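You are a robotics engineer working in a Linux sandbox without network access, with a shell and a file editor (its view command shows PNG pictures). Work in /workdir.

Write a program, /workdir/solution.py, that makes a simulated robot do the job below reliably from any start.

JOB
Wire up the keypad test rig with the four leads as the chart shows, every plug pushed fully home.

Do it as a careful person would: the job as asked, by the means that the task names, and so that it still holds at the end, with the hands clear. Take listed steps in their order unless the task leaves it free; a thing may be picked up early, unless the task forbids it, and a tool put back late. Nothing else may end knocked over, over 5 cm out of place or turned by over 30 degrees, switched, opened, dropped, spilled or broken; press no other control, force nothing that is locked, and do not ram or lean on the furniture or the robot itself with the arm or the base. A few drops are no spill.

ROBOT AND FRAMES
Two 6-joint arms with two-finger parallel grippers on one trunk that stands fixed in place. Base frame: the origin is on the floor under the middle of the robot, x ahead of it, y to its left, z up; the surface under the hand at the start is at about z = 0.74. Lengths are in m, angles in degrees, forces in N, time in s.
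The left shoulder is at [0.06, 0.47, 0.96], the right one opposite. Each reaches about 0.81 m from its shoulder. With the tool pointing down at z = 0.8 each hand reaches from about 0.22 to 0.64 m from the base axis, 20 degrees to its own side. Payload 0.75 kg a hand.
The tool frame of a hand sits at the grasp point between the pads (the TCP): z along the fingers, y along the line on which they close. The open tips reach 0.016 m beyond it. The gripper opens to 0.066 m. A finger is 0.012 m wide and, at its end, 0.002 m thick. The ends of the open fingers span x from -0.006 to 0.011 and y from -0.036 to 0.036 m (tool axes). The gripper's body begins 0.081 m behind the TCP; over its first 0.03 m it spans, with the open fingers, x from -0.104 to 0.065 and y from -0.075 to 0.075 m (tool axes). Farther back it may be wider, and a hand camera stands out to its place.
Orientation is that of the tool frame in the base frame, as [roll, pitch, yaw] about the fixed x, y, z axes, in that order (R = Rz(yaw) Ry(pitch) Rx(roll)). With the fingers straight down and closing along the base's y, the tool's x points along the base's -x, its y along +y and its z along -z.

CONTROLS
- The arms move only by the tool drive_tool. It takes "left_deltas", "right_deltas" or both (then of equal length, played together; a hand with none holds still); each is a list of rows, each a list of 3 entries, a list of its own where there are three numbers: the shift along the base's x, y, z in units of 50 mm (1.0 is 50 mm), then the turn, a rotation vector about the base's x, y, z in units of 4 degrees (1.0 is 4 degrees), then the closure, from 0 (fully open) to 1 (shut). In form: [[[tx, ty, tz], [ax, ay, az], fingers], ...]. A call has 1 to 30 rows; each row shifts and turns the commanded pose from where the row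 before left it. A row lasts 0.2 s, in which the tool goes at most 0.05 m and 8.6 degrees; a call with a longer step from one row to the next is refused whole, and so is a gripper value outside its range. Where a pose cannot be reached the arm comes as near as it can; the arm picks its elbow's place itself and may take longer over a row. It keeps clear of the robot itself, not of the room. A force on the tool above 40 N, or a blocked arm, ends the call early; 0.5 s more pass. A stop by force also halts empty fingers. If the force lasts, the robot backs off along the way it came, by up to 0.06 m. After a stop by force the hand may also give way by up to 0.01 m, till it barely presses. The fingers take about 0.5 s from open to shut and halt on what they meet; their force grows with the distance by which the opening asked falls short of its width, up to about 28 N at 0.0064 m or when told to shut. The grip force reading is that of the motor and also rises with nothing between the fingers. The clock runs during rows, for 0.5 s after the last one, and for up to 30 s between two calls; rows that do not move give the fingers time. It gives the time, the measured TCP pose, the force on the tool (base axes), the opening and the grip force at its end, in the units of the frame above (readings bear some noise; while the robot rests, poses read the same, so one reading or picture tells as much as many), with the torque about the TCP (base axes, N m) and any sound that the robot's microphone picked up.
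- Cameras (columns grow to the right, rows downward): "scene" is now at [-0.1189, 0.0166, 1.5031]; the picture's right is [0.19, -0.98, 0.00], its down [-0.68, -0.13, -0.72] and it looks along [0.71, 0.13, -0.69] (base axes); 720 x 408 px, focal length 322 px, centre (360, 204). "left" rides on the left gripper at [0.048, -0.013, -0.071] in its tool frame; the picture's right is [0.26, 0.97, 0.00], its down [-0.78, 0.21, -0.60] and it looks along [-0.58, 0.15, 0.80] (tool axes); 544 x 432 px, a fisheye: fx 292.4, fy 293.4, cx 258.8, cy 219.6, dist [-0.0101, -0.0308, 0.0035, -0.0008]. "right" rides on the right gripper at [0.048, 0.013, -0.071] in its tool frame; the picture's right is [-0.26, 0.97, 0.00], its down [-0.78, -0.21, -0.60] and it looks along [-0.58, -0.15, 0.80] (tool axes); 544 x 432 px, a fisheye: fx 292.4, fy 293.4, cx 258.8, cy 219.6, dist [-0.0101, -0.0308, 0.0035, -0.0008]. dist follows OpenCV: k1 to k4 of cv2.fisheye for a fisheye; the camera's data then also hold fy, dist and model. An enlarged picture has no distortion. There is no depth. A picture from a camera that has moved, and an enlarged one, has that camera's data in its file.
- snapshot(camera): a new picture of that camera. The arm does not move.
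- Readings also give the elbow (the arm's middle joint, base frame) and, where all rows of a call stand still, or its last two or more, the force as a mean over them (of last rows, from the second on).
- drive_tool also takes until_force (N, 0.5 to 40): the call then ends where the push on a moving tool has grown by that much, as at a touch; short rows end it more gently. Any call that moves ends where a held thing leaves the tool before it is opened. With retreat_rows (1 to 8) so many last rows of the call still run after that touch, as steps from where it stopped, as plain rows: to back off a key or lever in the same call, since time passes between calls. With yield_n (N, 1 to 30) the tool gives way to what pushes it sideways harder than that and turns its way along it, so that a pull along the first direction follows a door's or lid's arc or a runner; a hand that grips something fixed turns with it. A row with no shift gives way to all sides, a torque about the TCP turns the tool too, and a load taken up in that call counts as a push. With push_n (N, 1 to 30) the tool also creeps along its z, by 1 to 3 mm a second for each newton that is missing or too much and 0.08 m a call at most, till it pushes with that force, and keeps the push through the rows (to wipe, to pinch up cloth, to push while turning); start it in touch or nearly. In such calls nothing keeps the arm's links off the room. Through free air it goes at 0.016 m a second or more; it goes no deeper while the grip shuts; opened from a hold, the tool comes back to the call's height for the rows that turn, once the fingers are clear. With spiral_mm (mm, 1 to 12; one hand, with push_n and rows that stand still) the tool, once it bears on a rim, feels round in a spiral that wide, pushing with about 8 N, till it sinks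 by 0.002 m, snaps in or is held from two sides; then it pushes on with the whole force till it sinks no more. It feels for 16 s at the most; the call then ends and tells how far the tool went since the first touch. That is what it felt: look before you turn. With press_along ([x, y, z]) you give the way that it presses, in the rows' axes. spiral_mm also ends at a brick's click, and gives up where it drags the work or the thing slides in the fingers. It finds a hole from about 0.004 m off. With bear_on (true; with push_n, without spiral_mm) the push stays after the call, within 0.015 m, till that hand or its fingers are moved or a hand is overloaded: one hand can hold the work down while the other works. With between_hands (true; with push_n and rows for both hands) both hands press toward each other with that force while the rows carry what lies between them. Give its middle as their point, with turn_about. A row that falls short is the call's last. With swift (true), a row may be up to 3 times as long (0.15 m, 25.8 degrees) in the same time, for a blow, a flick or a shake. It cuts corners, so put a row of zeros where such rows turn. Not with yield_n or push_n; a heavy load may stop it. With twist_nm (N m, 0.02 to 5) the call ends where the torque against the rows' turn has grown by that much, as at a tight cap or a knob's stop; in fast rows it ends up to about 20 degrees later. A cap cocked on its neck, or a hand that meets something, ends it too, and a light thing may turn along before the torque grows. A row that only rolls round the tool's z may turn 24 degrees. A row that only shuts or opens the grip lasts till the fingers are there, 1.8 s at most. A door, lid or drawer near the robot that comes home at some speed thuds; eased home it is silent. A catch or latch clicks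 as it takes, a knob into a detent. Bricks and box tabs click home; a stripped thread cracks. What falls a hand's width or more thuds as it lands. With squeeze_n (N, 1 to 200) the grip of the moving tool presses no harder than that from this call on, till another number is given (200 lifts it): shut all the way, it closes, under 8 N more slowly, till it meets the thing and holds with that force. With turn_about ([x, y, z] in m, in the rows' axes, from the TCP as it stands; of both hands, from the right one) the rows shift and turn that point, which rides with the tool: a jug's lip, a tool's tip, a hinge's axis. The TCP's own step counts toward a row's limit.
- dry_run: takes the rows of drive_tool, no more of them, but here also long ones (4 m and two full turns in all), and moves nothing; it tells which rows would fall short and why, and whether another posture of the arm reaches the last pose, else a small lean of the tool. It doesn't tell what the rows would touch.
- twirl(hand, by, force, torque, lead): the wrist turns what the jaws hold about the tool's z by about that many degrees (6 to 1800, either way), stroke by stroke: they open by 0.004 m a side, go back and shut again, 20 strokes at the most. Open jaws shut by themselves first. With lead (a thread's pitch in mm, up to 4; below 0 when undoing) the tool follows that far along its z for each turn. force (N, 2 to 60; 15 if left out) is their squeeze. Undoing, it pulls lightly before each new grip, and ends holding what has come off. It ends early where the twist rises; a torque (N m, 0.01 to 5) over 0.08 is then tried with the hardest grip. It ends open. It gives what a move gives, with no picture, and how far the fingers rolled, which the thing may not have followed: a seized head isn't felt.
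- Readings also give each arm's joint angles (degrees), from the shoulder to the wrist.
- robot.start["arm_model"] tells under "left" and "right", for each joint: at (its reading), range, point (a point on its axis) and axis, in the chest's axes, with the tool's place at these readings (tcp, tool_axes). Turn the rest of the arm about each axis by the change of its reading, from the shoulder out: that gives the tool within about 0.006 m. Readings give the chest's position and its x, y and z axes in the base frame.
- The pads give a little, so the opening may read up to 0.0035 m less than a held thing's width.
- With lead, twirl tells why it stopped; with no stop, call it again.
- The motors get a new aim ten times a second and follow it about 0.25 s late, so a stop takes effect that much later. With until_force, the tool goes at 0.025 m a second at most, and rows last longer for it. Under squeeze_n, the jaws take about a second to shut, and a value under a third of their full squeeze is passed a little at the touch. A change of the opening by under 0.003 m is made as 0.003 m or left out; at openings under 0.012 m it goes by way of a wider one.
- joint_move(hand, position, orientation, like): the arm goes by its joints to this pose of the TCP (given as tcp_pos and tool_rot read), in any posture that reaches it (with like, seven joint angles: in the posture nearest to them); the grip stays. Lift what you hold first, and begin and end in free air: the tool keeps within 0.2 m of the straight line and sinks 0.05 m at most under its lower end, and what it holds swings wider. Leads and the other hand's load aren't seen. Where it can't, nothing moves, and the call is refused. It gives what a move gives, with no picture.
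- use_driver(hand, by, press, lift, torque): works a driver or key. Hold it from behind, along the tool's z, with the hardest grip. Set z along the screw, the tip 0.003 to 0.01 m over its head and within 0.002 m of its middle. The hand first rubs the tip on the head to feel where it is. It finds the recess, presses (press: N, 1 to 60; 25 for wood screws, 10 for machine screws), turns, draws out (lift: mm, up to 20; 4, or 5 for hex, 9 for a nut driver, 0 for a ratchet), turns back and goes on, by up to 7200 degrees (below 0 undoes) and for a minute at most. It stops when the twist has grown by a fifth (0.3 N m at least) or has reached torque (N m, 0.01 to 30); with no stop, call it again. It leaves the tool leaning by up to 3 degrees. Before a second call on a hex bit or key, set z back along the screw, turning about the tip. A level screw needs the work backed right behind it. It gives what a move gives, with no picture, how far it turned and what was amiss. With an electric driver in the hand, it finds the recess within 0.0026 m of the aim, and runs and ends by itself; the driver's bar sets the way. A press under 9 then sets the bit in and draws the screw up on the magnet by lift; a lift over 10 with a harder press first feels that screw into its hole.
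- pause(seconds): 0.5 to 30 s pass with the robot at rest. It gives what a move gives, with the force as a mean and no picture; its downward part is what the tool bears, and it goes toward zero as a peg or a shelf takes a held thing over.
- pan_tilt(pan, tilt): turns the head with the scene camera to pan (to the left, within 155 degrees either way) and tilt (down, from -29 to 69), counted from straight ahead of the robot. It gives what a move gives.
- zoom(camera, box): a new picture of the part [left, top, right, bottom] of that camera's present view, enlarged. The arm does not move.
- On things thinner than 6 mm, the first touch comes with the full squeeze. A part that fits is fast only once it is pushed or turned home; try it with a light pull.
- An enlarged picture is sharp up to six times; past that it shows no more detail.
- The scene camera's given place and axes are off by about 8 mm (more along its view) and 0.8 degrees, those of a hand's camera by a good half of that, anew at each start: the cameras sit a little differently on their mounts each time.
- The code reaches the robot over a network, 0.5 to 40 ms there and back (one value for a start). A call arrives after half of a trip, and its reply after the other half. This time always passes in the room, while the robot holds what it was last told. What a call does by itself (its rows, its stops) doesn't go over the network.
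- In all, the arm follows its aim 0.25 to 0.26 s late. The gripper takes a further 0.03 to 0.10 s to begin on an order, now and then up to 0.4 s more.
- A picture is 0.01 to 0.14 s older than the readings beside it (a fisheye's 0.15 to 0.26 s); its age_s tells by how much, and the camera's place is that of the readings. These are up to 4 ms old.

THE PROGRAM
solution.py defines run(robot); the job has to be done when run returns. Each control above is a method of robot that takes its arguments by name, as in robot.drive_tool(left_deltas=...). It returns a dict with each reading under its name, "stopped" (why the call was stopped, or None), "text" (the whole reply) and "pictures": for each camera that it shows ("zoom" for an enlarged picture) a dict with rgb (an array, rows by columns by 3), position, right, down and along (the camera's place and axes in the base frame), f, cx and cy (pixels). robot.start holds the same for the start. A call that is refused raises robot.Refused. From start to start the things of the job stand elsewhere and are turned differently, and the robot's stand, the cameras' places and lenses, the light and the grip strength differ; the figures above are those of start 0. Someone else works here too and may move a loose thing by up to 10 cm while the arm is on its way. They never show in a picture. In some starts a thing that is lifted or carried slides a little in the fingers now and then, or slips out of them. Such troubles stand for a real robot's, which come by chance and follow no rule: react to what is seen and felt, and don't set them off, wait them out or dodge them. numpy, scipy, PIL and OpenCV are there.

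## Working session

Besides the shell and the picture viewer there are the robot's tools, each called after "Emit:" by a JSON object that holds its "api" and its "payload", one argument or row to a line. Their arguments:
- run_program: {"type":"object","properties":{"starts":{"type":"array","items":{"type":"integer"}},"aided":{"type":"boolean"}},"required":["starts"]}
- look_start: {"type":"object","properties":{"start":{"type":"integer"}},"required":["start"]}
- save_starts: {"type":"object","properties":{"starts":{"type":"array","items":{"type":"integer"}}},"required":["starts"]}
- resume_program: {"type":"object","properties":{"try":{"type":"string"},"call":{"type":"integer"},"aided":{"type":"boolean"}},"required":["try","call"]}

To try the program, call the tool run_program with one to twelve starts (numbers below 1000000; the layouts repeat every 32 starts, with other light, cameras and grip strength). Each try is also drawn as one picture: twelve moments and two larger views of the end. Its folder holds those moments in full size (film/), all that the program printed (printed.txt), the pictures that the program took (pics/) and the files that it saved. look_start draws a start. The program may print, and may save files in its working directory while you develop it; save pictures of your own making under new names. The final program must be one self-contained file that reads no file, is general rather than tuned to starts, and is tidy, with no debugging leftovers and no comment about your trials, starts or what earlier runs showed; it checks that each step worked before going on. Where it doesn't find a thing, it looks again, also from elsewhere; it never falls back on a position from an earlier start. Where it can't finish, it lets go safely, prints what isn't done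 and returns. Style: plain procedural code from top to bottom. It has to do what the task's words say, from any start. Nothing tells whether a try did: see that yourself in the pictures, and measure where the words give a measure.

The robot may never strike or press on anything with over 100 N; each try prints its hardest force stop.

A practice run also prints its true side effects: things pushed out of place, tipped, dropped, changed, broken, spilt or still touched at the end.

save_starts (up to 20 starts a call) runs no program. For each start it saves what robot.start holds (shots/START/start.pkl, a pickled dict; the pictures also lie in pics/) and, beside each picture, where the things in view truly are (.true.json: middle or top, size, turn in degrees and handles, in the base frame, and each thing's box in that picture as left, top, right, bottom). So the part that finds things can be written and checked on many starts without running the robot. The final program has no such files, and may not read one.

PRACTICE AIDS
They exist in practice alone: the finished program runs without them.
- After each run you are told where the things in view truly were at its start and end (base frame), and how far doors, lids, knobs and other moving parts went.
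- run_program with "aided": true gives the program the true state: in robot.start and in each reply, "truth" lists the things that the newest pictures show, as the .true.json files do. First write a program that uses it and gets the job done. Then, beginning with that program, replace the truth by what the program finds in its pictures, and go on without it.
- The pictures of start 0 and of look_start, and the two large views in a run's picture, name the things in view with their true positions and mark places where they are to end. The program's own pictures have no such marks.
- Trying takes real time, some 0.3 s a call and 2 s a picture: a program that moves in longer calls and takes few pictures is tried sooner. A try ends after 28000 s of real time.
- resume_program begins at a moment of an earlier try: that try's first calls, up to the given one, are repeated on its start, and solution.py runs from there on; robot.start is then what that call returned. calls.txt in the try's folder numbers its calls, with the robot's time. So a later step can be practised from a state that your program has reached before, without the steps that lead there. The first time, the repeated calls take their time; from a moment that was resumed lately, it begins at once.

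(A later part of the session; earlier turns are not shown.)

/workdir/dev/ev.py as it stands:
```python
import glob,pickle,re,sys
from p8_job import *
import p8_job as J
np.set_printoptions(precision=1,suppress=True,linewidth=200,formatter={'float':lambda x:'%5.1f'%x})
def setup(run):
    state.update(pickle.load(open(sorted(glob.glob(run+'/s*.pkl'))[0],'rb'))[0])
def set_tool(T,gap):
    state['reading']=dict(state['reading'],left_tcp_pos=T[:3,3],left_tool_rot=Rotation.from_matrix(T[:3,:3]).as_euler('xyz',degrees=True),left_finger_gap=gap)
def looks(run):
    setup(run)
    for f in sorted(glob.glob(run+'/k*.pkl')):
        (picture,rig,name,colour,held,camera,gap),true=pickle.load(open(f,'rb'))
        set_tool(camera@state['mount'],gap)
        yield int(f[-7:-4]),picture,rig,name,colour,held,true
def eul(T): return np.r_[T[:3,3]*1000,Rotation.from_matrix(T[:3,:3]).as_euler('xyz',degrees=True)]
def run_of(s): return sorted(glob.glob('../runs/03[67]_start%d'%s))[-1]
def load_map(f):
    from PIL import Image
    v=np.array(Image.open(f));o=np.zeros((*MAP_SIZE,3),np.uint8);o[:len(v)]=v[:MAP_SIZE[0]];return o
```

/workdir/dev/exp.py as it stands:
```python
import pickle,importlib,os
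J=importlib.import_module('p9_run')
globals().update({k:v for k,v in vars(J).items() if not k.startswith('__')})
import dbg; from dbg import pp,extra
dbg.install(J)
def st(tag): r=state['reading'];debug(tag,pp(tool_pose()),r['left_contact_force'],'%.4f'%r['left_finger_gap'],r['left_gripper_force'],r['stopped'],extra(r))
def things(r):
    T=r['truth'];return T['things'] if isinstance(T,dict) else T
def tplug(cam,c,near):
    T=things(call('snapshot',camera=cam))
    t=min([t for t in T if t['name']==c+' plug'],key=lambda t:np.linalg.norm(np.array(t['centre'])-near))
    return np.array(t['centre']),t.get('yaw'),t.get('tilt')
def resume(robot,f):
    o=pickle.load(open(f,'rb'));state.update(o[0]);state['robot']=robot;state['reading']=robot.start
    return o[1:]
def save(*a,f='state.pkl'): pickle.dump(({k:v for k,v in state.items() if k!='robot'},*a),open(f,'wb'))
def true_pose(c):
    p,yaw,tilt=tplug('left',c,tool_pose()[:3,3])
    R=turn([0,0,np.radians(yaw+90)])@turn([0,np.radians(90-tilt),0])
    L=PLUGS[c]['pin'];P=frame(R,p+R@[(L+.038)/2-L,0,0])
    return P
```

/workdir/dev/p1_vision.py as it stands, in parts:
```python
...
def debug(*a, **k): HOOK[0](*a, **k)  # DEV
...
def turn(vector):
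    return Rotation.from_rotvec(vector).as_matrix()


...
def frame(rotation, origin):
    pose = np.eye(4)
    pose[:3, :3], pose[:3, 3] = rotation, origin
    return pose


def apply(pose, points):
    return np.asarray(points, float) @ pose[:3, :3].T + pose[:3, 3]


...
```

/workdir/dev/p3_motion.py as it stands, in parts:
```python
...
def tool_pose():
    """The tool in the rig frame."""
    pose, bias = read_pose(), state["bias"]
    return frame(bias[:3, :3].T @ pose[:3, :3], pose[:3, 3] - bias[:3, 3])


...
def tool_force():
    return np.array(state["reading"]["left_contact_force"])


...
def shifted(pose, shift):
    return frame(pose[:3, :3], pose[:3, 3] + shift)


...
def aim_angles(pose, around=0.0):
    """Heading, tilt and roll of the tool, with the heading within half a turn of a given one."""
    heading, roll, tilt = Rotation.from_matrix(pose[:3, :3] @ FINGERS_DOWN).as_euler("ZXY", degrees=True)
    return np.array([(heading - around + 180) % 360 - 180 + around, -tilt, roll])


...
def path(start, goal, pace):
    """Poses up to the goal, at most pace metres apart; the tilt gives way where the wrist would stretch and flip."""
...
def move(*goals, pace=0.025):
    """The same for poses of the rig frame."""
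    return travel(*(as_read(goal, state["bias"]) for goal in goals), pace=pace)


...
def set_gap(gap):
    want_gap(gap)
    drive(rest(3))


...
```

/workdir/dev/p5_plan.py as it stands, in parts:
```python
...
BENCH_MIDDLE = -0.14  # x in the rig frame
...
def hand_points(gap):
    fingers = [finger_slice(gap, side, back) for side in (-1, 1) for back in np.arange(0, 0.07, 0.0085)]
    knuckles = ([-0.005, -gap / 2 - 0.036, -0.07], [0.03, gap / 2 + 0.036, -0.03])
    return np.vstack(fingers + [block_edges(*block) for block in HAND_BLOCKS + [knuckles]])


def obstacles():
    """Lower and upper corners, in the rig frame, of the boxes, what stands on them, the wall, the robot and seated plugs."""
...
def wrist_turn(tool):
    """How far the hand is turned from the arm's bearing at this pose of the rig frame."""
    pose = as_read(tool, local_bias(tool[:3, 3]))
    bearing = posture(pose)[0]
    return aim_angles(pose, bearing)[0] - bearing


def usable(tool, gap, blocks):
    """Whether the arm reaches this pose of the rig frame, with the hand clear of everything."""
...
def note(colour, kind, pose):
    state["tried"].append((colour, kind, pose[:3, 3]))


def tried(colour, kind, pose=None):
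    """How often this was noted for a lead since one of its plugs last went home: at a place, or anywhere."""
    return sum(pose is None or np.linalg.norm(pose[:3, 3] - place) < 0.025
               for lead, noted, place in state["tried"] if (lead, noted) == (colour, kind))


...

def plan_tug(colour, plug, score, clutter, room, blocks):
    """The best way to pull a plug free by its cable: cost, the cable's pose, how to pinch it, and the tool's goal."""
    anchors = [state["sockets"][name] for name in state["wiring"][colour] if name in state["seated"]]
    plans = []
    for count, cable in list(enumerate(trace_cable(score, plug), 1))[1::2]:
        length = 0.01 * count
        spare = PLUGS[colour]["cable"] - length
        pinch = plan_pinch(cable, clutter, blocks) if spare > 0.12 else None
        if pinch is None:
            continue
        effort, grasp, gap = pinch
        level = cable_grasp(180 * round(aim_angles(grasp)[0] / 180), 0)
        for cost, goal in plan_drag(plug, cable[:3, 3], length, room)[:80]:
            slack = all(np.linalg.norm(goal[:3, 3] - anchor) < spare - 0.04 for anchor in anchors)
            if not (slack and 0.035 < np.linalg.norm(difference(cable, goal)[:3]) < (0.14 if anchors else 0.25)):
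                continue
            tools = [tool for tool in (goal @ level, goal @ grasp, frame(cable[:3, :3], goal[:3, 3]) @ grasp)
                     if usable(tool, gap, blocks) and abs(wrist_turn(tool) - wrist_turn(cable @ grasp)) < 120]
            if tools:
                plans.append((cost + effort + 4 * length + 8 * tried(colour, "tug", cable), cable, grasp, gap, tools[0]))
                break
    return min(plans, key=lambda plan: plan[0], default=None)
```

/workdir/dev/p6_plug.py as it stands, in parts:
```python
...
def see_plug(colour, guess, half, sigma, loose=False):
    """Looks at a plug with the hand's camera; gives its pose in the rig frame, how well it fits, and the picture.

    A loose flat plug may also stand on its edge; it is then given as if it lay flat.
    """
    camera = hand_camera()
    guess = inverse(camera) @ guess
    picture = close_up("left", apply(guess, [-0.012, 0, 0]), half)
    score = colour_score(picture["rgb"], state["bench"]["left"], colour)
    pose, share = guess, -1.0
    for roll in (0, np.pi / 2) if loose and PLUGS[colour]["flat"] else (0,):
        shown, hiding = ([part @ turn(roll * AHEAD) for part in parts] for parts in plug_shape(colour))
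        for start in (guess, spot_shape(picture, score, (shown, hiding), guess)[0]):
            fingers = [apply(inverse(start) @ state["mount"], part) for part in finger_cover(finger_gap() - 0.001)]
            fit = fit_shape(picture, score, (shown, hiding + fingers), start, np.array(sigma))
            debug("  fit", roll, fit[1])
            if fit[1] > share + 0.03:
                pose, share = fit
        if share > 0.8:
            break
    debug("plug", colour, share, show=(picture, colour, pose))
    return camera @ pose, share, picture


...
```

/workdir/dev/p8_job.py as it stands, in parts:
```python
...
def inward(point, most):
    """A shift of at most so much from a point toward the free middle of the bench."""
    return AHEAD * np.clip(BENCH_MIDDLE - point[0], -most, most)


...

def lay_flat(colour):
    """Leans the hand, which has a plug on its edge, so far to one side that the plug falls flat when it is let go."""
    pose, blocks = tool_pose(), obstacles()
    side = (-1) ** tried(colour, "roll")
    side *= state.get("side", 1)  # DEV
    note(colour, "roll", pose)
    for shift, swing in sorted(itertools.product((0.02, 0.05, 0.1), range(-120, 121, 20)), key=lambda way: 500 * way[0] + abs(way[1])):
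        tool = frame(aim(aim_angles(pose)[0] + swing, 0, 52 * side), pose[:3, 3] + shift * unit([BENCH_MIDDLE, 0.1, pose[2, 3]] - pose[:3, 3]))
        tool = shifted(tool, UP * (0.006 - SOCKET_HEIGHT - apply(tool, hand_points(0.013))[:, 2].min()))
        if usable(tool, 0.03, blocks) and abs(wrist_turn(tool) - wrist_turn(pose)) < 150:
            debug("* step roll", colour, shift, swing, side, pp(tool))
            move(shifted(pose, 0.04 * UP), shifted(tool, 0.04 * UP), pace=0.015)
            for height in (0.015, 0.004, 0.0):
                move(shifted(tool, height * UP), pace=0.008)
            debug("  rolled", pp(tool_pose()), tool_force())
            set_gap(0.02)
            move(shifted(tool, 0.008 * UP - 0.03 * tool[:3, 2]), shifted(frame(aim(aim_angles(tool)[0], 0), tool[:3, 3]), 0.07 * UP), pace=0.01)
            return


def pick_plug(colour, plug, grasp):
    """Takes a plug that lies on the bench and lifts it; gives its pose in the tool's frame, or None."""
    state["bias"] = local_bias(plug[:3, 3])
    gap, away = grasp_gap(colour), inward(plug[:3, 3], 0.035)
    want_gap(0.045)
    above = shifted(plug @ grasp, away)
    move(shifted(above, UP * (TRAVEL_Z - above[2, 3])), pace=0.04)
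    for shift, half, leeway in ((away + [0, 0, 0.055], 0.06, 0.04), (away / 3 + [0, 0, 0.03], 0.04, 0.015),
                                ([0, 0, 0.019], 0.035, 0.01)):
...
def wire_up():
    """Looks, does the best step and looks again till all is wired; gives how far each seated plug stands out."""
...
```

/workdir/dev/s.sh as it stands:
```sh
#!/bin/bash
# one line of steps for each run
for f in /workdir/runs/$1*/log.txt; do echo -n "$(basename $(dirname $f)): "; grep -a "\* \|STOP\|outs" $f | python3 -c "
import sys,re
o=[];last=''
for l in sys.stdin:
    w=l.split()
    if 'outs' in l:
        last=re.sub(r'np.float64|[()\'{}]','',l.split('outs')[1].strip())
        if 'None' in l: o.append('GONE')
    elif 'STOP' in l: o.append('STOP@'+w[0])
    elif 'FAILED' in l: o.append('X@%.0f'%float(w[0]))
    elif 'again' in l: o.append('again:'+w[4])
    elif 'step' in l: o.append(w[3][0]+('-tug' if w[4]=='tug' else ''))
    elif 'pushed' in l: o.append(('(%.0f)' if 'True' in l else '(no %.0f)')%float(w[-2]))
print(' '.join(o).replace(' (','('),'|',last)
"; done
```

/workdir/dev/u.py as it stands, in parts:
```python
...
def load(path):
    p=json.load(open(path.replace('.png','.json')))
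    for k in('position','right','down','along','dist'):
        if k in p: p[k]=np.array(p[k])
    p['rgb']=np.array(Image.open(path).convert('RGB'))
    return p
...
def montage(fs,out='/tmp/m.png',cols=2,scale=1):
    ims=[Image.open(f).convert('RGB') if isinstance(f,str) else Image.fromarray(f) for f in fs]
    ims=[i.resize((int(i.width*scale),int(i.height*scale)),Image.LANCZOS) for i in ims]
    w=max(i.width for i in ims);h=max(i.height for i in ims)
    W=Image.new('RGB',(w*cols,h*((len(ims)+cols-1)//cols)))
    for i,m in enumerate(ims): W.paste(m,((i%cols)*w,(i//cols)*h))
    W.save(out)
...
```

View /tmp/a.png

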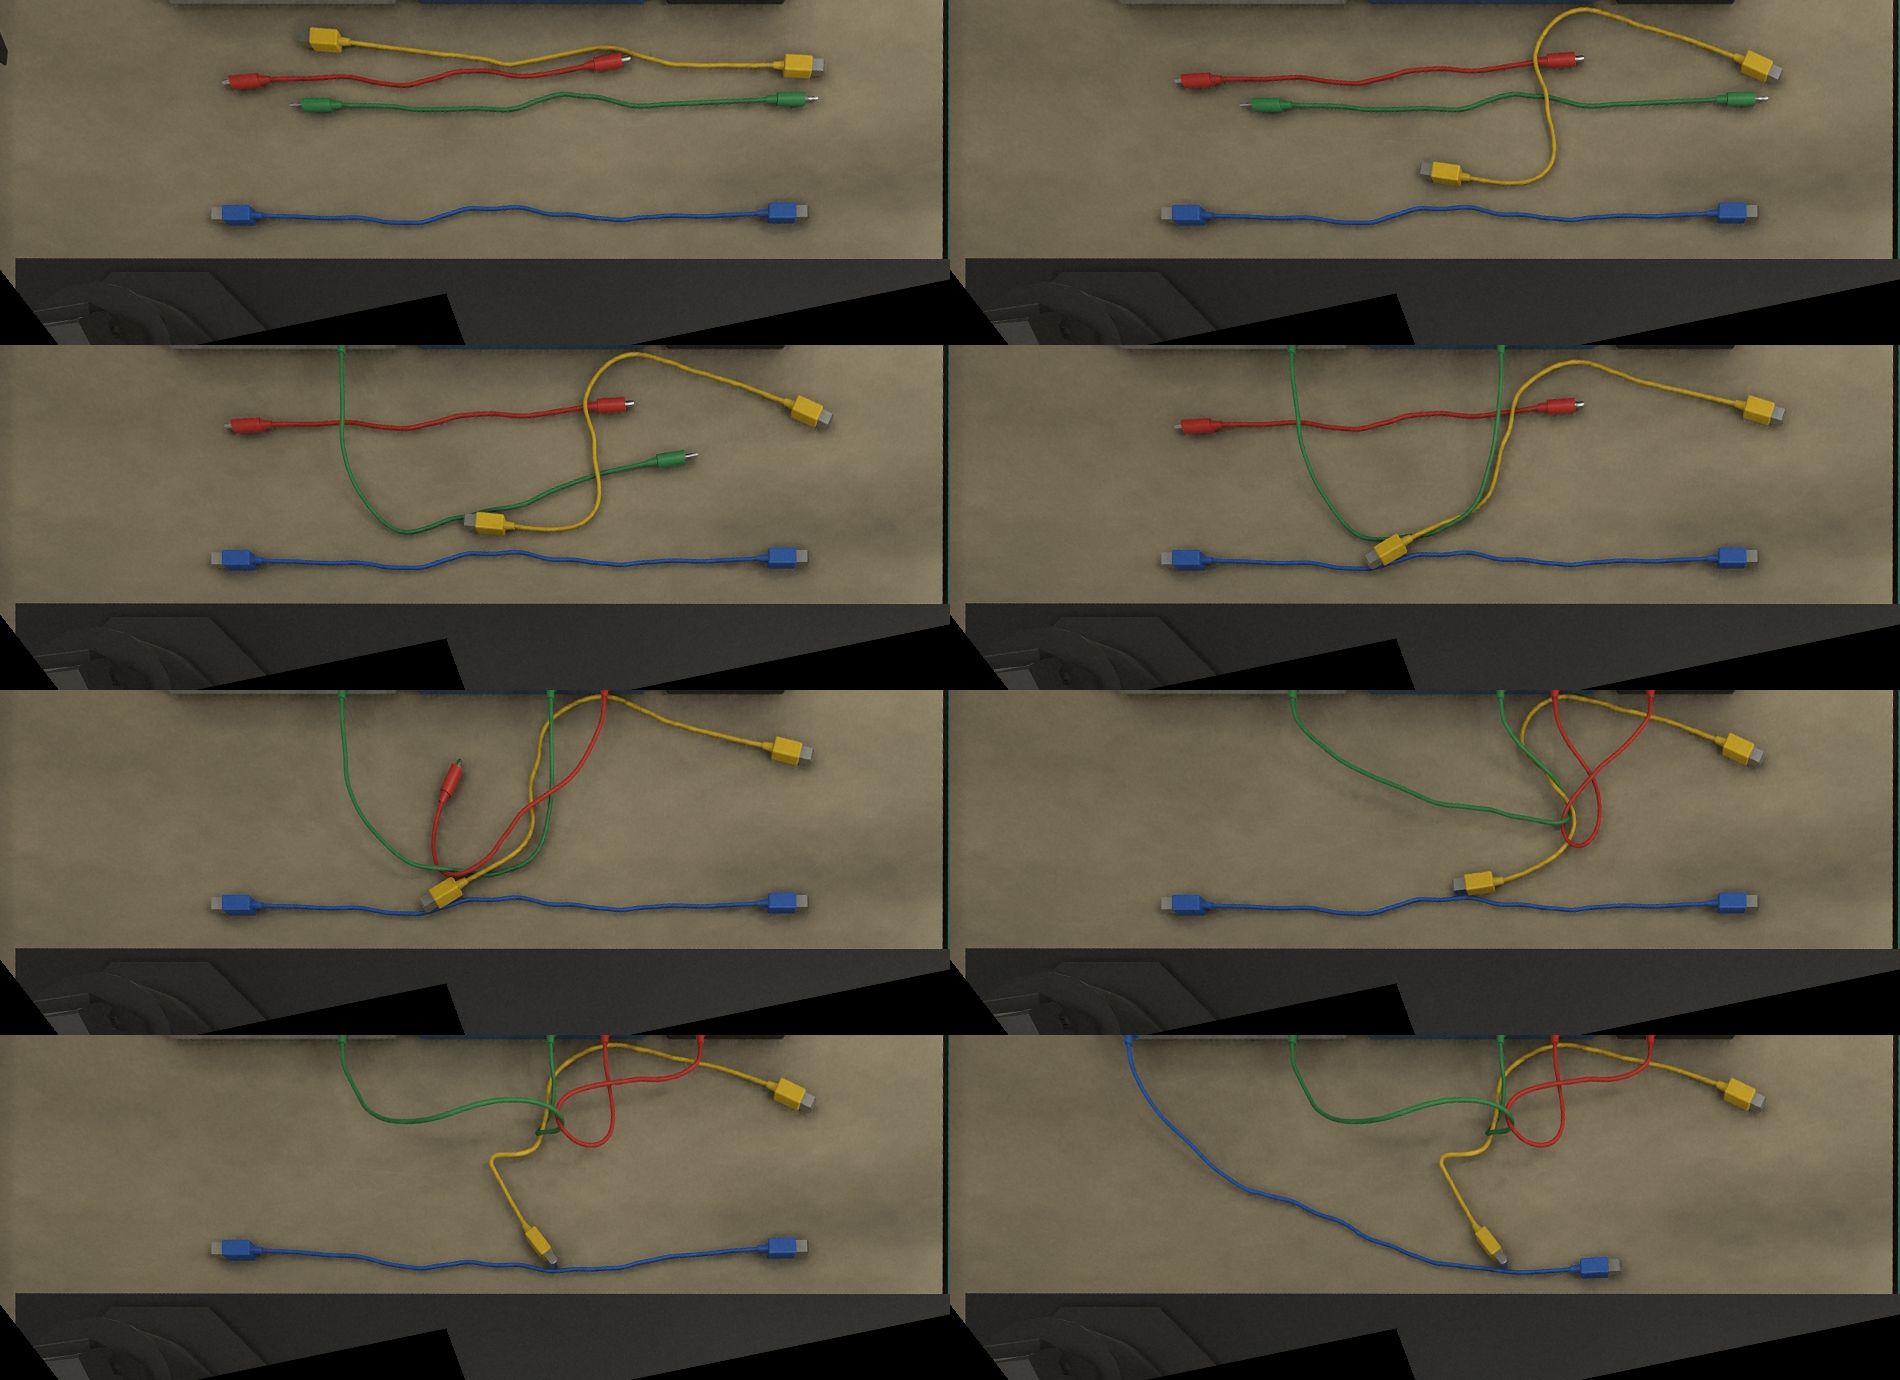

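```bash
cd /workdir/dev; for r in 046 047 050 061; do ./s.sh $r | cut -d'|' -f1 | cut -c1-260; done; cat t2.py
```

```text
046_start10: r-tug y(6) y-tug y(9) g-tug GONE y(6) g(8) g(13) r(12) r(26) STOP@590.7 GONE y-tug X@632 y-tug y(6) y(9) b(7) b(11) 
046_start11: y(11) y(9) r(18) r-tug r(15) g(9) g-tug g(11) b(6) b(11) 
046_start12: g(9) g-tug g(11) b(9) b(11) y(9) y(8) r(12) r(18) 
046_start13: g(8) g(14) b(8) b(11) y(9) y(11) r(20) r(14) 
046_start14: y(6) y-tug r(16) r(12) y(9) g(7) g(8) b-tug b(9) b(9) 
046_start3: y-tug g(11) g(9) r(13) r(13) y(11) y-tug y(8) b(9) b(8) 
047_start32: y(no 24) X@136 b X@158 r STOP@229.4(16) r X@265 r X@282 g X@300 y-tug g(no 17) X@450 y X@472 g-tug g(no 17) X@615 b-tug b(no 14)(no 13) X@766 b X@786 y-tug g-tug X@889 y(no 27) X@994 y X@1014 y X@1049 y X@1083 b(no 14)(no 13) X@1202 g(no 20) X@131
047_start33: y(8) y(11) r STOP@233.2(6) r(13) g(8) g(14) b(6) b(11) again:5 STOP@578.5 again:COLS(no 11) again:COLS(no 11) 
047_start34: y-tug r(16) r(13) y(9) y(9) g(8) g-tug g(11) b(7) b(11) 
047_start35: y-tug g(9) g(11) r(15) r(21) STOP@340.3 y-tug b(9) b(11) y-tug y(9) y-tug y-tug y(6) again:LAMP(no 10) again:LAMP(no 11) again:5(no 11) again:COLS(no 11) again:C(no 11) 
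047_start36: r(20) r-tug r(13) b X@235 g(12) g(9) b-tug b(8) b-tug b(9) y-tug y STOP@627.7(6) y(8) 
047_start37: y-tug y(6) y-tug y(11) r(19) r(12) g(9) g(14) b(8) b(11) 
047_start38: r STOP@104.8(21) r-tug r-tug y(8) r(12) y X@357 y(9) g(8) g-tug g(11) b(8) b(9) 
047_start39: y-tug g(7) g(8) r(14) r(15) y(8) y(9) b(6) b(9) 
050_start32: y(7) y(11) b(6) b(11) r STOP@380.4(13) r(23) g(8) g(13) 
050_start40: r(no 15)(no 15) STOP@189.1(9) r(15) y(9) y(8) b(9) b-tug b(8) g(9) g(11) again:5(no 11) 
050_start41: r(18) r(17) g(9) g(13) y(9) y-tug y(9) b(8) b(9) 
050_start42: r-tug y(6) y-tug y-tug g-tug y(8) g(7) g(11) r STOP@519.8(6) r(13) b(8) b(8) 
050_start43: y(9) y(9) r(18) r(13) g(11) g X@417 g(14) b(7) b(12) 
050_start44: g(9) g-tug g(14) b(8) b(13) y(8) y(9) r STOP@542.1 STOP@564.0 STOP@601.9 STOP@623.0 STOP@660.7(18) r(19) 
050_start45: g(9) g(13) b(11) b(11) y(8) y(11) r(19) r(13) 
050_start46: y(9) y(9) r(14) r(13) g(8) g(11) b-tug b(9) b(9) 
050_start47: r-tug X@70 r-tug r(23) STOP@175.6 r(15) g(9) g(12) y(8) y(12) b(8) b(11) GONE g-tug STOP@651.6 X@652 
061_start64: y(8) y(8) b(10) b(10) r STOP@383.3 STOP@398.8(15) r(12) g(8) g(9) 
061_start65: r(17) STOP@129.9 r(10) y(7) y(7) g(7) g(11) b(8) b(9) 
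061_start66: y-tug r(12) r(11) y(7) y(8) g(8) g-tug g(9) b(8) b(8) 
061_start67: y-tug g(10) g(11) r(14) r(13) y-tug y X@426 b(12) b-tug b(6) y X@631 y X@652 y-tug y X@752 y X@801 y-tug y X@900 y-tug y X@1008 y X@1030 y X@1071 y-tug y X@1174 y-tug y X@1257 y X@1298 y X@1333 y X@1369 y X@1405 y X@1441 y X@1477 y-tug y-tug X@160
061_start68: r(11) r-tug r-tug r(10) g(8) g(7) b(7) b-tug b(8) y-tug y(7) y(7) 
061_start69: y-tug y(8) y(7) r(13) r(13) g(7) g(11) b(8) b(7) 
061_start70: r STOP@123.2(7) r(9) y(8) y X@304 y(7) g(9) g(11) b X@554 b(7) b(8) 
061_start71: y-tug g(7) g(9) r(12) r(15) y(6) y(12) b(7) b(7) 
from ev import *
import time
J.HOOK[0]=lambda *a,**k:print(*a)
for f in sys.argv[1:]:
    r,n=f.split('/');r='../runs/'+r.replace('_','_start')
    state.update(pickle.load(open(r+'/s%s.pkl'%n,'rb'))[0]);state['tried']=[];print('==',f)
    t=time.time();cost,colour,action,d=next_step(lead_scores(load_map(r+'/m%s.png'%n),state['bench']['scene']))
    print('  ->',colour,action.__name__,'%.1f'%cost,d[0][:2,3]*1000,aim_angles(d[1]),d[2],None if d[3] is None else d[3][:2,3]*1000,'%.1fs'%(time.time()-t))
```

```bash
cd /workdir/dev; python - <<'E'
s=open('p8_job.py').read()
old=s[s.index('def lay_flat('):s.index('def pick_plug(')]
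new='''def lay_flat(colour):
    """Leans the hand, which has a plug on its edge, so far to one side that the plug falls flat when it is let go."""
    pose = tool_pose()
    plan = plan_lean(colour, pose, obstacles())
    if plan:
        side, tool = plan
        debug("* step roll", colour, side, pp(tool))
        note(colour, side, pose)
        move(shifted(pose, inward(pose[:3, 3], 0.012) + 0.04 * UP), shifted(tool, 0.04 * UP), pace=0.015)
        for height in (0.015, 0.004, 0.0):
            move(shifted(tool, height * UP), pace=0.008)
        debug("  rolled", pp(tool_pose()), tool_force())
        set_gap(0.02)
        upright = frame(aim(aim_angles(tool)[0], 0), tool[:3, 3] + 0.07 * UP)
        move(shifted(tool, 0.008 * UP - 0.03 * tool[:3, 2]), upright, pace=0.01)


'''
s=s.replace(old,new)
open('p8_job.py','w').write(s)
s=open('p5_plan.py').read()
s=s.replace('''def plan_tug(colour, plug, score, clutter, room, blocks):
    """The best way to pull a plug free by its cable: cost, the cable's pose, how to pinch it, and the tool's goal."""
    anchors = [state["sockets"][name] for name in state["wiring"][colour] if name in state["seated"]]
    plans = []
''','''def seated_ends(colour):
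    return [state["sockets"][name] for name in state["wiring"][colour] if name in state["seated"]]


def plan_tug(colour, plug, score, clutter, room, blocks):
    """The best way to pull a plug free by its cable: cost, the cable's pose, how to pinch it, and the tool's goal."""
    anchors, plans = seated_ends(colour), []
''')
s+='''

def plan_lean(colour, pose, blocks):
    """Where to lean the hand far over with the cable of the held plug drawn straight: the side, and the tool's pose."""
    heading, ways = aim_angles(pose)[0], []
    behind = pose[:3, 3] - turn(UP * np.radians(heading)) @ (0.08 * AHEAD)
    for length, swing, side in itertools.product((0.14, 0.11, 0.08, 0.04), range(-120, 121, 20), (-1, 1)):
        place = behind + turn(UP * np.radians(heading + swing)) @ (length * AHEAD)
        tool = frame(aim(heading + swing, 0, 52 * side), place)
        tool = shifted(tool, UP * (0.006 - SOCKET_HEIGHT - apply(tool, hand_points(0.013))[:, 2].min()))
        slack = all(np.linalg.norm(place - anchor) < PLUGS[colour]["cable"] - 0.03 for anchor in seated_ends(colour))
        if slack and usable(tool, 0.03, blocks) and abs(wrist_turn(tool) - wrist_turn(pose)) < 170:
            cramped = max(abs(place[0] - BENCH_MIDDLE - 0.01 * 0) - 0.06, 0) + max(-0.1 - place[1], 0)
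            if state.get("side", side) != side: continue  # DEV
            ways.append((abs(swing) / 30 - 30 * length + 60 * cramped + 4 * tried(colour, side), side, tool))
    return min(ways, key=lambda way: way[0])[1:] if ways else None
'''
s=s.replace(" - 0.01 * 0","")
open('p5_plan.py','w').write(s)
E
cat > t.py <<'E'
from ev import *
state.update(pickle.load(open('../runs/061_start67/s079.pkl','rb'))[0]);state['tried']=[]
import time
for side in (1,-1):
  state['side']=side
  for x,y,h in ((-.195,-.046,-120),(-.14,.26,-70),(-.08,.1,0),(-.2,.3,90),(-.1,-.1,-90),(-.2,.1,170)):
    t=time.time();p=plan_lean('yellow',frame(aim(h,20),[x,y,-.03]),obstacles())
    print(side,x,y,h,p and (p[1][:3,3]*1000,aim_angles(p[1])),'%.1f'%(time.time()-t))
E
python t.py
```

```text
1 -0.195 -0.046 -120 (array([-85.0, -98.0, -22.7]), array([-60.0,   0.0,  52.0])) 0.0
1 -0.14 0.26 -70 (array([-72.1, 280.2, -22.7]), array([-30.0,  -0.0,  52.0])) 0.0
1 -0.08 0.1 0 (array([-90.0, -21.2, -22.7]), array([-60.0,  -0.0,  52.0])) 0.0
1 -0.2 0.3 90 (array([-237.6, 323.4, -22.7]), array([110.0,  -0.0,  52.0])) 0.0
1 -0.1 -0.1 -90 (array([-62.4, -123.4, -22.7]), array([-70.0,   0.0,  52.0])) 0.0
1 -0.2 0.1 170 (array([-83.6, -17.3, -22.7]), array([-70.0,  -0.0,  52.0])) 0.0
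-1 -0.195 -0.046 -120 (array([-210.0, -72.0, -22.7]), array([-120.0,  -0.0, -52.0])) 0.0
-1 -0.14 0.26 -70 (array([-215.2, 203.6, -22.7]), array([-110.0,  -0.0, -52.0])) 0.0
-1 -0.08 0.1 0 (array([-215.0,   4.7, -22.7]), array([-120.0,  -0.0, -52.0])) 0.0
-1 -0.2 0.3 90 (array([-121.2, 233.9, -22.7]), array([ 10.0,  -0.0, -52.0])) 0.0
-1 -0.1 -0.1 -90 (array([-139.4, -26.9, -22.7]), array([-170.0,  -0.0, -52.0])) 0.0
-1 -0.2 0.1 170 (array([-211.2, -21.1, -22.7]), array([-130.0,  -0.0, -52.0])) 0.0
```

```bash
cd /workdir/dev; sed -i 's/            debug("  fit", roll, fit\[1\])\n//' p6_plug.py; python - <<'E'
s=open('/workdir/dev/p6_plug.py').read()
s=s.replace('''            debug("  fit", roll, fit[1])\n''','')
s=s.replace('''debug("plug", colour, share, show''','''debug("plug", colour, share, "edge" if roll else "", show''')
open('/workdir/dev/p6_plug.py','w').write(s)
E
cat > /workdir/solution.py <<'E'
import sys; sys.path.insert(0,'/workdir/dev')
from exp import *
import p8_job
def run(robot):
    resume(robot,'/workdir/runs/061_start67/s079.pkl')
    state['tried']=[]
    p8_job.MOST_STEPS=10
    wire_up()
E
```

```text
(no output)
```

Emit:
{"api": "resume_program", "payload": {
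  "try": "061_start67",
  "call": 432
}}

```text
start 67: the program ran to its end; ended at 1032 s after 256 calls; force stops 0; side effects: none; picture: runs/063_start67/film.png
truly, at the start (base frame, m): red lead middle [0.402, 0.269, 0.743]; red plug middle [0.395, 0.45, 0.746], turned 5.0 degrees; red plug middle [0.414, 0.088, 0.746], turned -170.0 degrees; yellow lead middle [0.422, 0.134, 0.743]; yellow plug middle [0.436, 0.372, 0.746], turned -4.0 degrees; yellow plug middle [0.41, -0.104, 0.746], turned 177.0 degrees; green lead middle [0.375, 0.142, 0.743]; green plug middle [0.372, 0.381, 0.746], turned 1.0 degrees; green plug middle [0.378, -0.097, 0.746], turned -179.0 degrees; blue lead middle [0.262, 0.185, 0.742]; blue plug middle [0.261, 0.459, 0.746], turned 0.0 degrees; blue plug middle [0.263, -0.088, 0.746], turned -180.0 degrees
truly, at the end (base frame, m): red lead middle [0.39, 0.075, 0.771]; red plug middle [0.461, 0.087, 0.785], turned -90.0 degrees; red plug middle [0.461, -0.003, 0.785], turned 88.0 degrees; yellow lead middle [0.36, 0.332, 0.773]; yellow plug middle [0.462, 0.389, 0.785], turned 90.0 degrees; yellow plug middle [0.462, 0.243, 0.785], turned -90.0 degrees; green lead middle [0.369, 0.216, 0.761]; green plug middle [0.463, 0.337, 0.785], turned -90.0 degrees; green plug middle [0.463, 0.139, 0.785], turned -91.0 degrees; blue lead middle [0.342, 0.346, 0.755]; blue plug middle [0.462, 0.493, 0.785], turned -90.0 degrees; blue plug middle [0.462, 0.191, 0.785], turned -90.0 degrees; top frame middle [0.41, -0.342, 0.761], turned -90.0 degrees; green membrane middle [0.41, -0.43, 0.757], turned -90.0 degrees; parts rest middle [0.41, -0.43, 0.748], turned -90.0 degrees; blue dome sheet middle [0.41, -0.518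, 0.759], turned -90.0 degrees
```

```bash
cd /workdir/dev; ./s.sh 063;  cut -c1-200 ../runs/063_start67/log.txt | grep -v "   push\|  at \|touch\|pull" | head -100
```

```text
063_start67: y r X@646 y r X@694 y X@721 y-tug y(13) y-tug X@896 y-tug y(14) | TRIG: -0.4, START: -0.2, LAMP: -0.0, 5 V: -0.2, A: -0.1, COLS: 0.4, C: 0.3, ROWS: 0.3
 611.1  outs {'TRIG': np.float64(-0.5), 'START': np.float64(-0.2), 'LAMP': np.float64(-0.3), '5 V': np.float64(-0.4), 'A': np.float64(-0.1), 'COLS': np.float64(0.4)}
 611.1 #001 survey call 436
 611.1    options yellow [(array([-210.17,  -67.43]), -120), (array([ -63.61, -271.17]), -112)] 0 [(1.7, 'connect'), (11.6, 'tug')]
 611.1  * step yellow connect 1.68 [-210.17  -67.43] [ 0. 20.  0.] C [-229.55  283.45]
 620.2 #002 plug yellow 0.99 edge
 620.2    off [-8.82  4.31 -4.1 ] mm [-0.44  3.45  3.76] deg
 621.9 #003 plug yellow 0.96 edge
 621.9    off [1.38 0.97 1.09] mm [-0.5   1.19 -0.13] deg
 623.3 #004 plug yellow 1.00 edge
 623.3    off [ 0.92 -0.06 -0.02] mm [-0.01 -0.81 -0.03] deg
 631.3    down [ 0.81 -1.5  -0.86] mm [ 0.03 -0.39 -0.43] deg [-1.   2.7  5.4]
 632.6    shut 0.0120 [-3.5  3.   3.3]
 632.6  * step roll yellow -1 [-208.3  -75.   -22.7] mm [-128.      0.     63.19] deg
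 640.6    rolled [-208.37  -75.03  -23.04] mm [-128.22    0.27   63.18] deg [ 0.4 -0.5  3.5]
 645.7  * FAILED
 653.9  outs {'TRIG': np.float64(-0.6), 'START': np.float64(-0.3), 'LAMP': np.float64(-0.3), '5 V': np.float64(-0.4), 'A': np.float64(-0.1), 'COLS': np.float64(0.4)}
 653.9 #005 survey call 461
 653.9    options yellow [(array([-238.59,  -70.  ]), -150), (array([ -63.65, -271.11]), -113)] 0 [(1.9, 'connect')]
 653.9  * step yellow connect 1.90 [-238.59  -70.  ] [ 0. 20.  0.] C [-236.55  270.45]
 664.5 #006 plug yellow 0.98 edge
 664.5    off [-6.29 -0.2  -5.79] mm [-2.23  1.5   5.75] deg
 666.2 #007 plug yellow 0.99 edge
 666.2    off [0.32 1.43 1.23] mm [-0.89  1.42 -0.29] deg
 667.6 #008 plug yellow 1.00 edge
 667.6    off [0.28 0.09 0.5 ] mm [ 0.15  0.26 -0.12] deg
 675.6    down [ 2.79 -4.27 -0.57] mm [-1.05 -0.36 -0.  ] deg [-4.6  9.4  8. ]
 677.0    shut 0.0118 [0.  1.3 4.1]
 677.0  * step roll yellow 1 [-76.72 -89.17 -22.7 ] mm [128.     0.   135.62] deg
 688.7    rolled [-76.97 -89.73 -23.14] mm [128.04   0.05 135.47] deg [-4.6  8.6  4.6]
 694.0  * FAILED
 700.6  outs {'TRIG': np.float64(-0.5), 'START': np.float64(-0.2), 'LAMP': np.float64(0.1), '5 V': np.float64(-0.3), 'A': np.float64(-0.1), 'COLS': np.float64(0.4)}
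 700.6 #009 survey call 488
 700.6    options yellow [(array([ -86.95, -126.15]), -39), (array([ -63.46, -271.17]), -112)] 0 [(2.0, 'connect')]
 700.6  * step yellow connect 1.98 [ -86.95 -126.15] [ 0. 20.  0.] C [-205.09  388.06]
 707.2 #010 plug yellow 0.66 edge
 707.2    off [-3.52 -1.    8.68] mm [ 6.3  -3.44 -0.76] deg
 709.0 #011 plug yellow 0.66 edge
 709.0    off [-3.81 -3.18  2.3 ] mm [9.46 2.37 0.38] deg
 710.9 #012 plug yellow 0.72 edge
 710.9    off [ 1.75 -2.37 -4.86] mm [ 6.72 -1.13  0.15] deg
 719.3    down [-0.34 -2.25 -3.18] mm [ 0.26 -0.82  0.23] deg [-2.1  3.4  9.6]
 720.7    shut 0.0120 [-1.6  5.5  7.2]
 720.7  * FAILED
 728.1  outs {'TRIG': np.float64(-0.5), 'START': np.float64(-0.1), 'LAMP': np.float64(0.0), '5 V': np.float64(-0.3), 'A': np.float64(-0.0), 'COLS': np.float64(0.4)}
 728.1 #013 survey call 507
 728.1    options yellow [(array([ -90.4 , -128.47]), -40), (array([ -63.59, -271.19]), -113)] 0 [(6.0, 'connect'), (4.7, 'tug')]
 728.1  * step yellow tug 4.67 [-133.9   -90.15] [ 0. 22.  0.] 0.02 [-160.83 -141.08]
 734.8 #014   cable 25
 736.2 #015   cable 25
 742.6 #016   cable 25
 742.6    aside -1.13 [-43.67  21.95   0.  ] [-133.17  -86.93  -24.04] [-7.1  8.3 11. ]
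 746.6    preload [-130.97  -85.43  -24.44] [-5.5  7.  15.4]
 748.0    cable gap 0.0019 [-129.47  -84.43  -24.44] [-4.   8.2 16.7]
 753.7    carried 0.0019
 765.0  outs {'TRIG': np.float64(-0.4), 'START': np.float64(-0.3), 'LAMP': np.float64(0.0), '5 V': np.float64(-0.3), 'A': np.float64(-0.1), 'COLS': np.float64(0.4)}
 765.0 #017 survey call 530
 765.0    options yellow [(array([-109.86, -114.74]), 11), (array([ -62.82, -270.56]), -110)] 0 [(1.9, 'connect'), (13.6, 'tug')]
 765.0  * step yellow connect 1.88 [-109.86 -114.74] [ 0. 20.  0.] C [-201.28  403.8 ]
 771.7 #018 plug yellow 1.00 
 771.7    off [-2.52  0.09 -0.87] mm [-17.53   1.95   0.88] deg
 773.6 #019 plug yellow 0.99 
 773.6    off [-3.56 -6.68  2.69] mm [ 16.84  -3.79 -12.07] deg
 775.9 #020 plug yellow 1.00 
 775.9    off [ 0.45 -1.62 -6.83] mm [-0.08  7.27 -2.65] deg
 784.1    down [ 1.07 -1.99  0.77] mm [-0.31 -0.46 -0.12] deg [-2.7  2.3  7.6]
 785.4    shut 0.0149 [-3.6  4.6 10.7]
 787.6 #021 plug yellow 1.00 
 787.6    held [1.08 0.02 3.04] mm [  1.88 -11.47  -0.45] deg
 830.2 #022 plug yellow 1.00 
 830.2    held [0.86 0.08 3.26] mm [  1.09 -11.46   0.11] deg
 830.2    socket 0.85 [3.68 1.85]
 830.2    miss [-38.51  -3.46  -1.42] [-51.51 220.47  -1.32] mm [-0.65  0.1   0.46] deg TRUE None
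 834.2 #023 plug yellow 1.00 
 834.2    held [0.78 0.06 3.22] mm [  1.06 -11.     0.17] deg
 834.2    socket 0.85 [-0.02 -0.67]
 834.2    miss [-19.19   0.05  -0.3 ] [-32.19 224.    -0.12] mm [-0.01  0.48  0.37] deg TRUE None
 837.8 #024 plug yellow 1.00 
 837.8    held [0.46 0.01 3.37] mm [  1.16 -10.54   0.2 ] deg
 837.8    socket 0.85 [-0.05 -0.21]
 837.8    miss [-9.49  0.37  0.66] [-22.49 224.32   0.95] mm [0.1  0.94 0.4 ] deg TRUE None
 837.8    lined call 565
 856.6  * pushed C True [16.89  0.44 -0.8 ] 13.03 1
 865.4  outs {'TRIG': np.float64(-0.5), 'START': np.float64(-0.2), 'LAMP': np.float64(-0.0), '5 V': np.float64(-0.2), 'A': np.float64(-0.1), 'COLS': np.float64(0.3), 'C': np.float64(0.1)}
 865.4 #025 survey call 586
 865.4    options yellow [(array([ -15.57, -143.95]), -80)] 0 [(8.8, 'tug')]
 865.4  * step yellow tug 8.84 [-100.51   77.01] [-180.   22.    0.] 0.02 [-159.44  198.76]
 872.8 #026   cable 25
 874.2 #027   cable 25
 880.6 #028   cable 25
 880.6    aside 7.76 [74.17 21.78 -0.39] [-104.18   75.72  -30.44] [-2.5  1.9  8.1]
 890.3 #029   cable 25
 890.3    aside 1.89 [79.24 21.54 -0.61] [-109.88   76.92  -30.94] [-2.3  0.5  9.1]
 894.3    preload [-108.08   76.72  -31.14] [-4.9  4.1 16.2]
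 895.6    cable gap 0.0002 [-106.98   75.92  -31.04] [-4.   2.8 15.4]
 895.6  * FAILED
 903.6  outs {'TRIG': np.float64(-0.5), 'START': np.float64(-0.2), 'LAMP': np.float64(-0.0), '5 V': np.float64(-0.2), 'A': np.float64(-0.1), 'COLS': np.float64(0.3), 'C': np.float64(0.1)}
 903.6 #030 survey call 613
 903.6    options yellow [(array([  -9.96, -114.48]), -70)] 0 [(10.5, 'tug')]
 909.5 #031 hand survey call 615
 918.2 #032 hand survey call 618
```

```bash
cd /workdir/dev; python - <<'E'
s=open('/workdir/dev/p8_job.py').read()
s=s.replace('''        move(shifted(pose, inward(pose[:3, 3], 0.012) + 0.04 * UP), shifted(tool, 0.04 * UP), pace=0.015)
''','''        heading = aim_angles(tool)[0]
        overturned = frame(aim(heading, 0, 85 * side), tool[:3, 3] + 0.07 * UP)  # takes the twist out of the cable
        move(shifted(pose, inward(pose[:3, 3], 0.012) + 0.06 * UP), shifted(tool, 0.07 * UP), overturned, shifted(tool, 0.04 * UP),
             pace=0.015)
''')
s=s.replace('''        upright = frame(aim(aim_angles(tool)[0], 0), tool[:3, 3] + 0.07 * UP)
        move(shifted(tool, 0.008 * UP - 0.03 * tool[:3, 2]), upright, pace=0.01)
''','''        move(shifted(tool, 0.008 * UP - 0.03 * tool[:3, 2]), frame(aim(heading, 0), tool[:3, 3] + 0.07 * UP), pace=0.01)
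''')
open('/workdir/dev/p8_job.py','w').write(s)
E
cat > /workdir/solution.py <<'E'
import sys; sys.path.insert(0,'/workdir/dev')
from exp import *
import p8_job
def run(robot):
    resume(robot,'/workdir/runs/061_start67/s079.pkl')
    state['tried']=[]
    p8_job.MOST_STEPS=3
    wire_up()
E
```

```text
(no output)
```

Emit:
{"api": "resume_program", "payload": {
  "try": "061_start67",
  "call": 432
}}

```text
start 67: the program ran to its end; ended at 741 s after 73 calls; force stops 0; side effects: none; picture: runs/064_start67/film.png
truly, at the start (base frame, m): red lead middle [0.402, 0.269, 0.743]; red plug middle [0.395, 0.45, 0.746], turned 5.0 degrees; red plug middle [0.414, 0.088, 0.746], turned -170.0 degrees; yellow lead middle [0.422, 0.134, 0.743]; yellow plug middle [0.436, 0.372, 0.746], turned -4.0 degrees; yellow plug middle [0.41, -0.104, 0.746], turned 177.0 degrees; green lead middle [0.375, 0.142, 0.743]; green plug middle [0.372, 0.381, 0.746], turned 1.0 degrees; green plug middle [0.378, -0.097, 0.746], turned -179.0 degrees; blue lead middle [0.262, 0.185, 0.742]; blue plug middle [0.261, 0.459, 0.746], turned 0.0 degrees; blue plug middle [0.263, -0.088, 0.746], turned -180.0 degrees
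truly, at the end (base frame, m): red lead middle [0.385, 0.07, 0.772]; red plug middle [0.461, 0.087, 0.785], turned -89.0 degrees; red plug middle [0.461, -0.004, 0.785], turned 92.0 degrees; yellow lead middle [0.408, 0.063, 0.748]; yellow plug middle [0.351, 0.015, 0.75], turned 27.0 degrees; yellow plug middle [0.428, -0.097, 0.748], turned 152.0 degrees; green lead middle [0.365, 0.208, 0.761]; green plug middle [0.463, 0.337, 0.785], turned -90.0 degrees; green plug middle [0.463, 0.139, 0.785], turned -89.0 degrees; blue lead middle [0.342, 0.338, 0.756]; blue plug middle [0.462, 0.493, 0.785], turned -90.0 degrees; blue plug middle [0.462, 0.191, 0.785], turned -90.0 degrees; top frame middle [0.41, -0.342, 0.761], turned -90.0 degrees; green membrane middle [0.41, -0.43, 0.757], turned -90.0 degrees; parts rest middle [0.41, -0.43, 0.748], turned -90.0 degrees; blue dome sheet middle [0.41, -0.518, 0.759], turned -90.0 degrees
```

```bash
cd /workdir/dev; ./s.sh 064;  cut -c1-200 ../runs/064_start67/log.txt | grep -v "   push\|  at \|touch\|pull\|outs\|off " | head -60
```

```text
064_start67: y r X@653 y r X@706 y X@733 | TRIG: -0.5, START: -0.2, LAMP: -0.1, 5 V: -0.3, A: -0.0, COLS: 0.4
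 611.1 #001 survey call 436
 611.1    options yellow [(array([-210.17,  -67.43]), -120), (array([ -63.6 , -271.17]), -112)] 0 [(1.7, 'connect'), (11.6, 'tug')]
 611.1  * step yellow connect 1.68 [-210.17  -67.43] [ 0. 20.  0.] C [-229.55  283.45]
 620.6 #002 plug yellow 0.98 edge
 622.3 #003 plug yellow 0.99 edge
 623.8 #004 plug yellow 1.00 edge
 631.8    down [-1.79 -0.89 -1.21] mm [-0.36  0.18  0.25] deg [-1.6  3.4  5.5]
 633.1    shut 0.0118 [ 0.5 -0.7  2.6]
 633.1  * step roll yellow -1 [-206.79  -74.    -22.7 ] mm [-128.      0.     64.05] deg
 648.2    rolled [-206.97  -73.73  -22.74] mm [-127.81   -0.17   64.26] deg [-4.8  4.9  2.8]
 653.3  * FAILED
 661.5 #005 survey call 462
 661.5    options yellow [(array([-236.6 ,  -73.92]), -140), (array([ -63.64, -271.15]), -113)] 0 [(1.8, 'connect')]
 661.5  * step yellow connect 1.76 [-236.6   -73.92] [ 0. 20.  0.] C [-234.65  347.73]
 671.5 #006 plug yellow 0.98 edge
 673.1 #007 plug yellow 0.99 edge
 674.5 #008 plug yellow 1.00 edge
 682.6    down [-0.5  -1.2  -0.61] mm [ 0.02 -0.02 -0.32] deg [-4.   5.8 10. ]
 683.9    shut 0.0120 [1.1 0.1 6.5]
 683.9  * step roll yellow 1 [ -86.16 -130.72  -22.7 ] mm [128.     0.   119.53] deg
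 701.0    rolled [ -85.17 -131.13  -23.24] mm [127.71  -0.12 119.69] deg [-5.9 14.9  5.4]
 706.1  * FAILED
 712.9 #009 survey call 488
 712.9    options yellow [(array([-113.9 , -158.22]), -61), (array([ -50.38, -272.8 ]), -110)] 0 [(2.1, 'connect')]
 712.9  * step yellow connect 2.05 [-113.9  -158.22] [ 0. 20.  0.] C [-210.78  383.27]
 720.3 #010 plug yellow 0.64 edge
 722.2 #011 plug yellow 0.61 edge
 723.9 #012 plug yellow 0.57 edge
 732.0    down [-0.54 -0.27 -6.09] mm [-0.04  0.12 -0.27] deg [-7.7 10.1 11.1]
 733.3    shut 0.0185 [-5.3  7.3  7.6]
 733.3  * FAILED
```

```bash
cd /workdir/dev; python -c "
from u import *
r='../runs/064_start67/'
a=[np.array(Image.open(r+'m%03d.png'%k))[:,400:944] for k in (1,5,9)]
montage(a+[r+'d%03d.jpg'%k for k in (7,10,12)],cols=3,scale=1)
"
```

```text
(no output)
```

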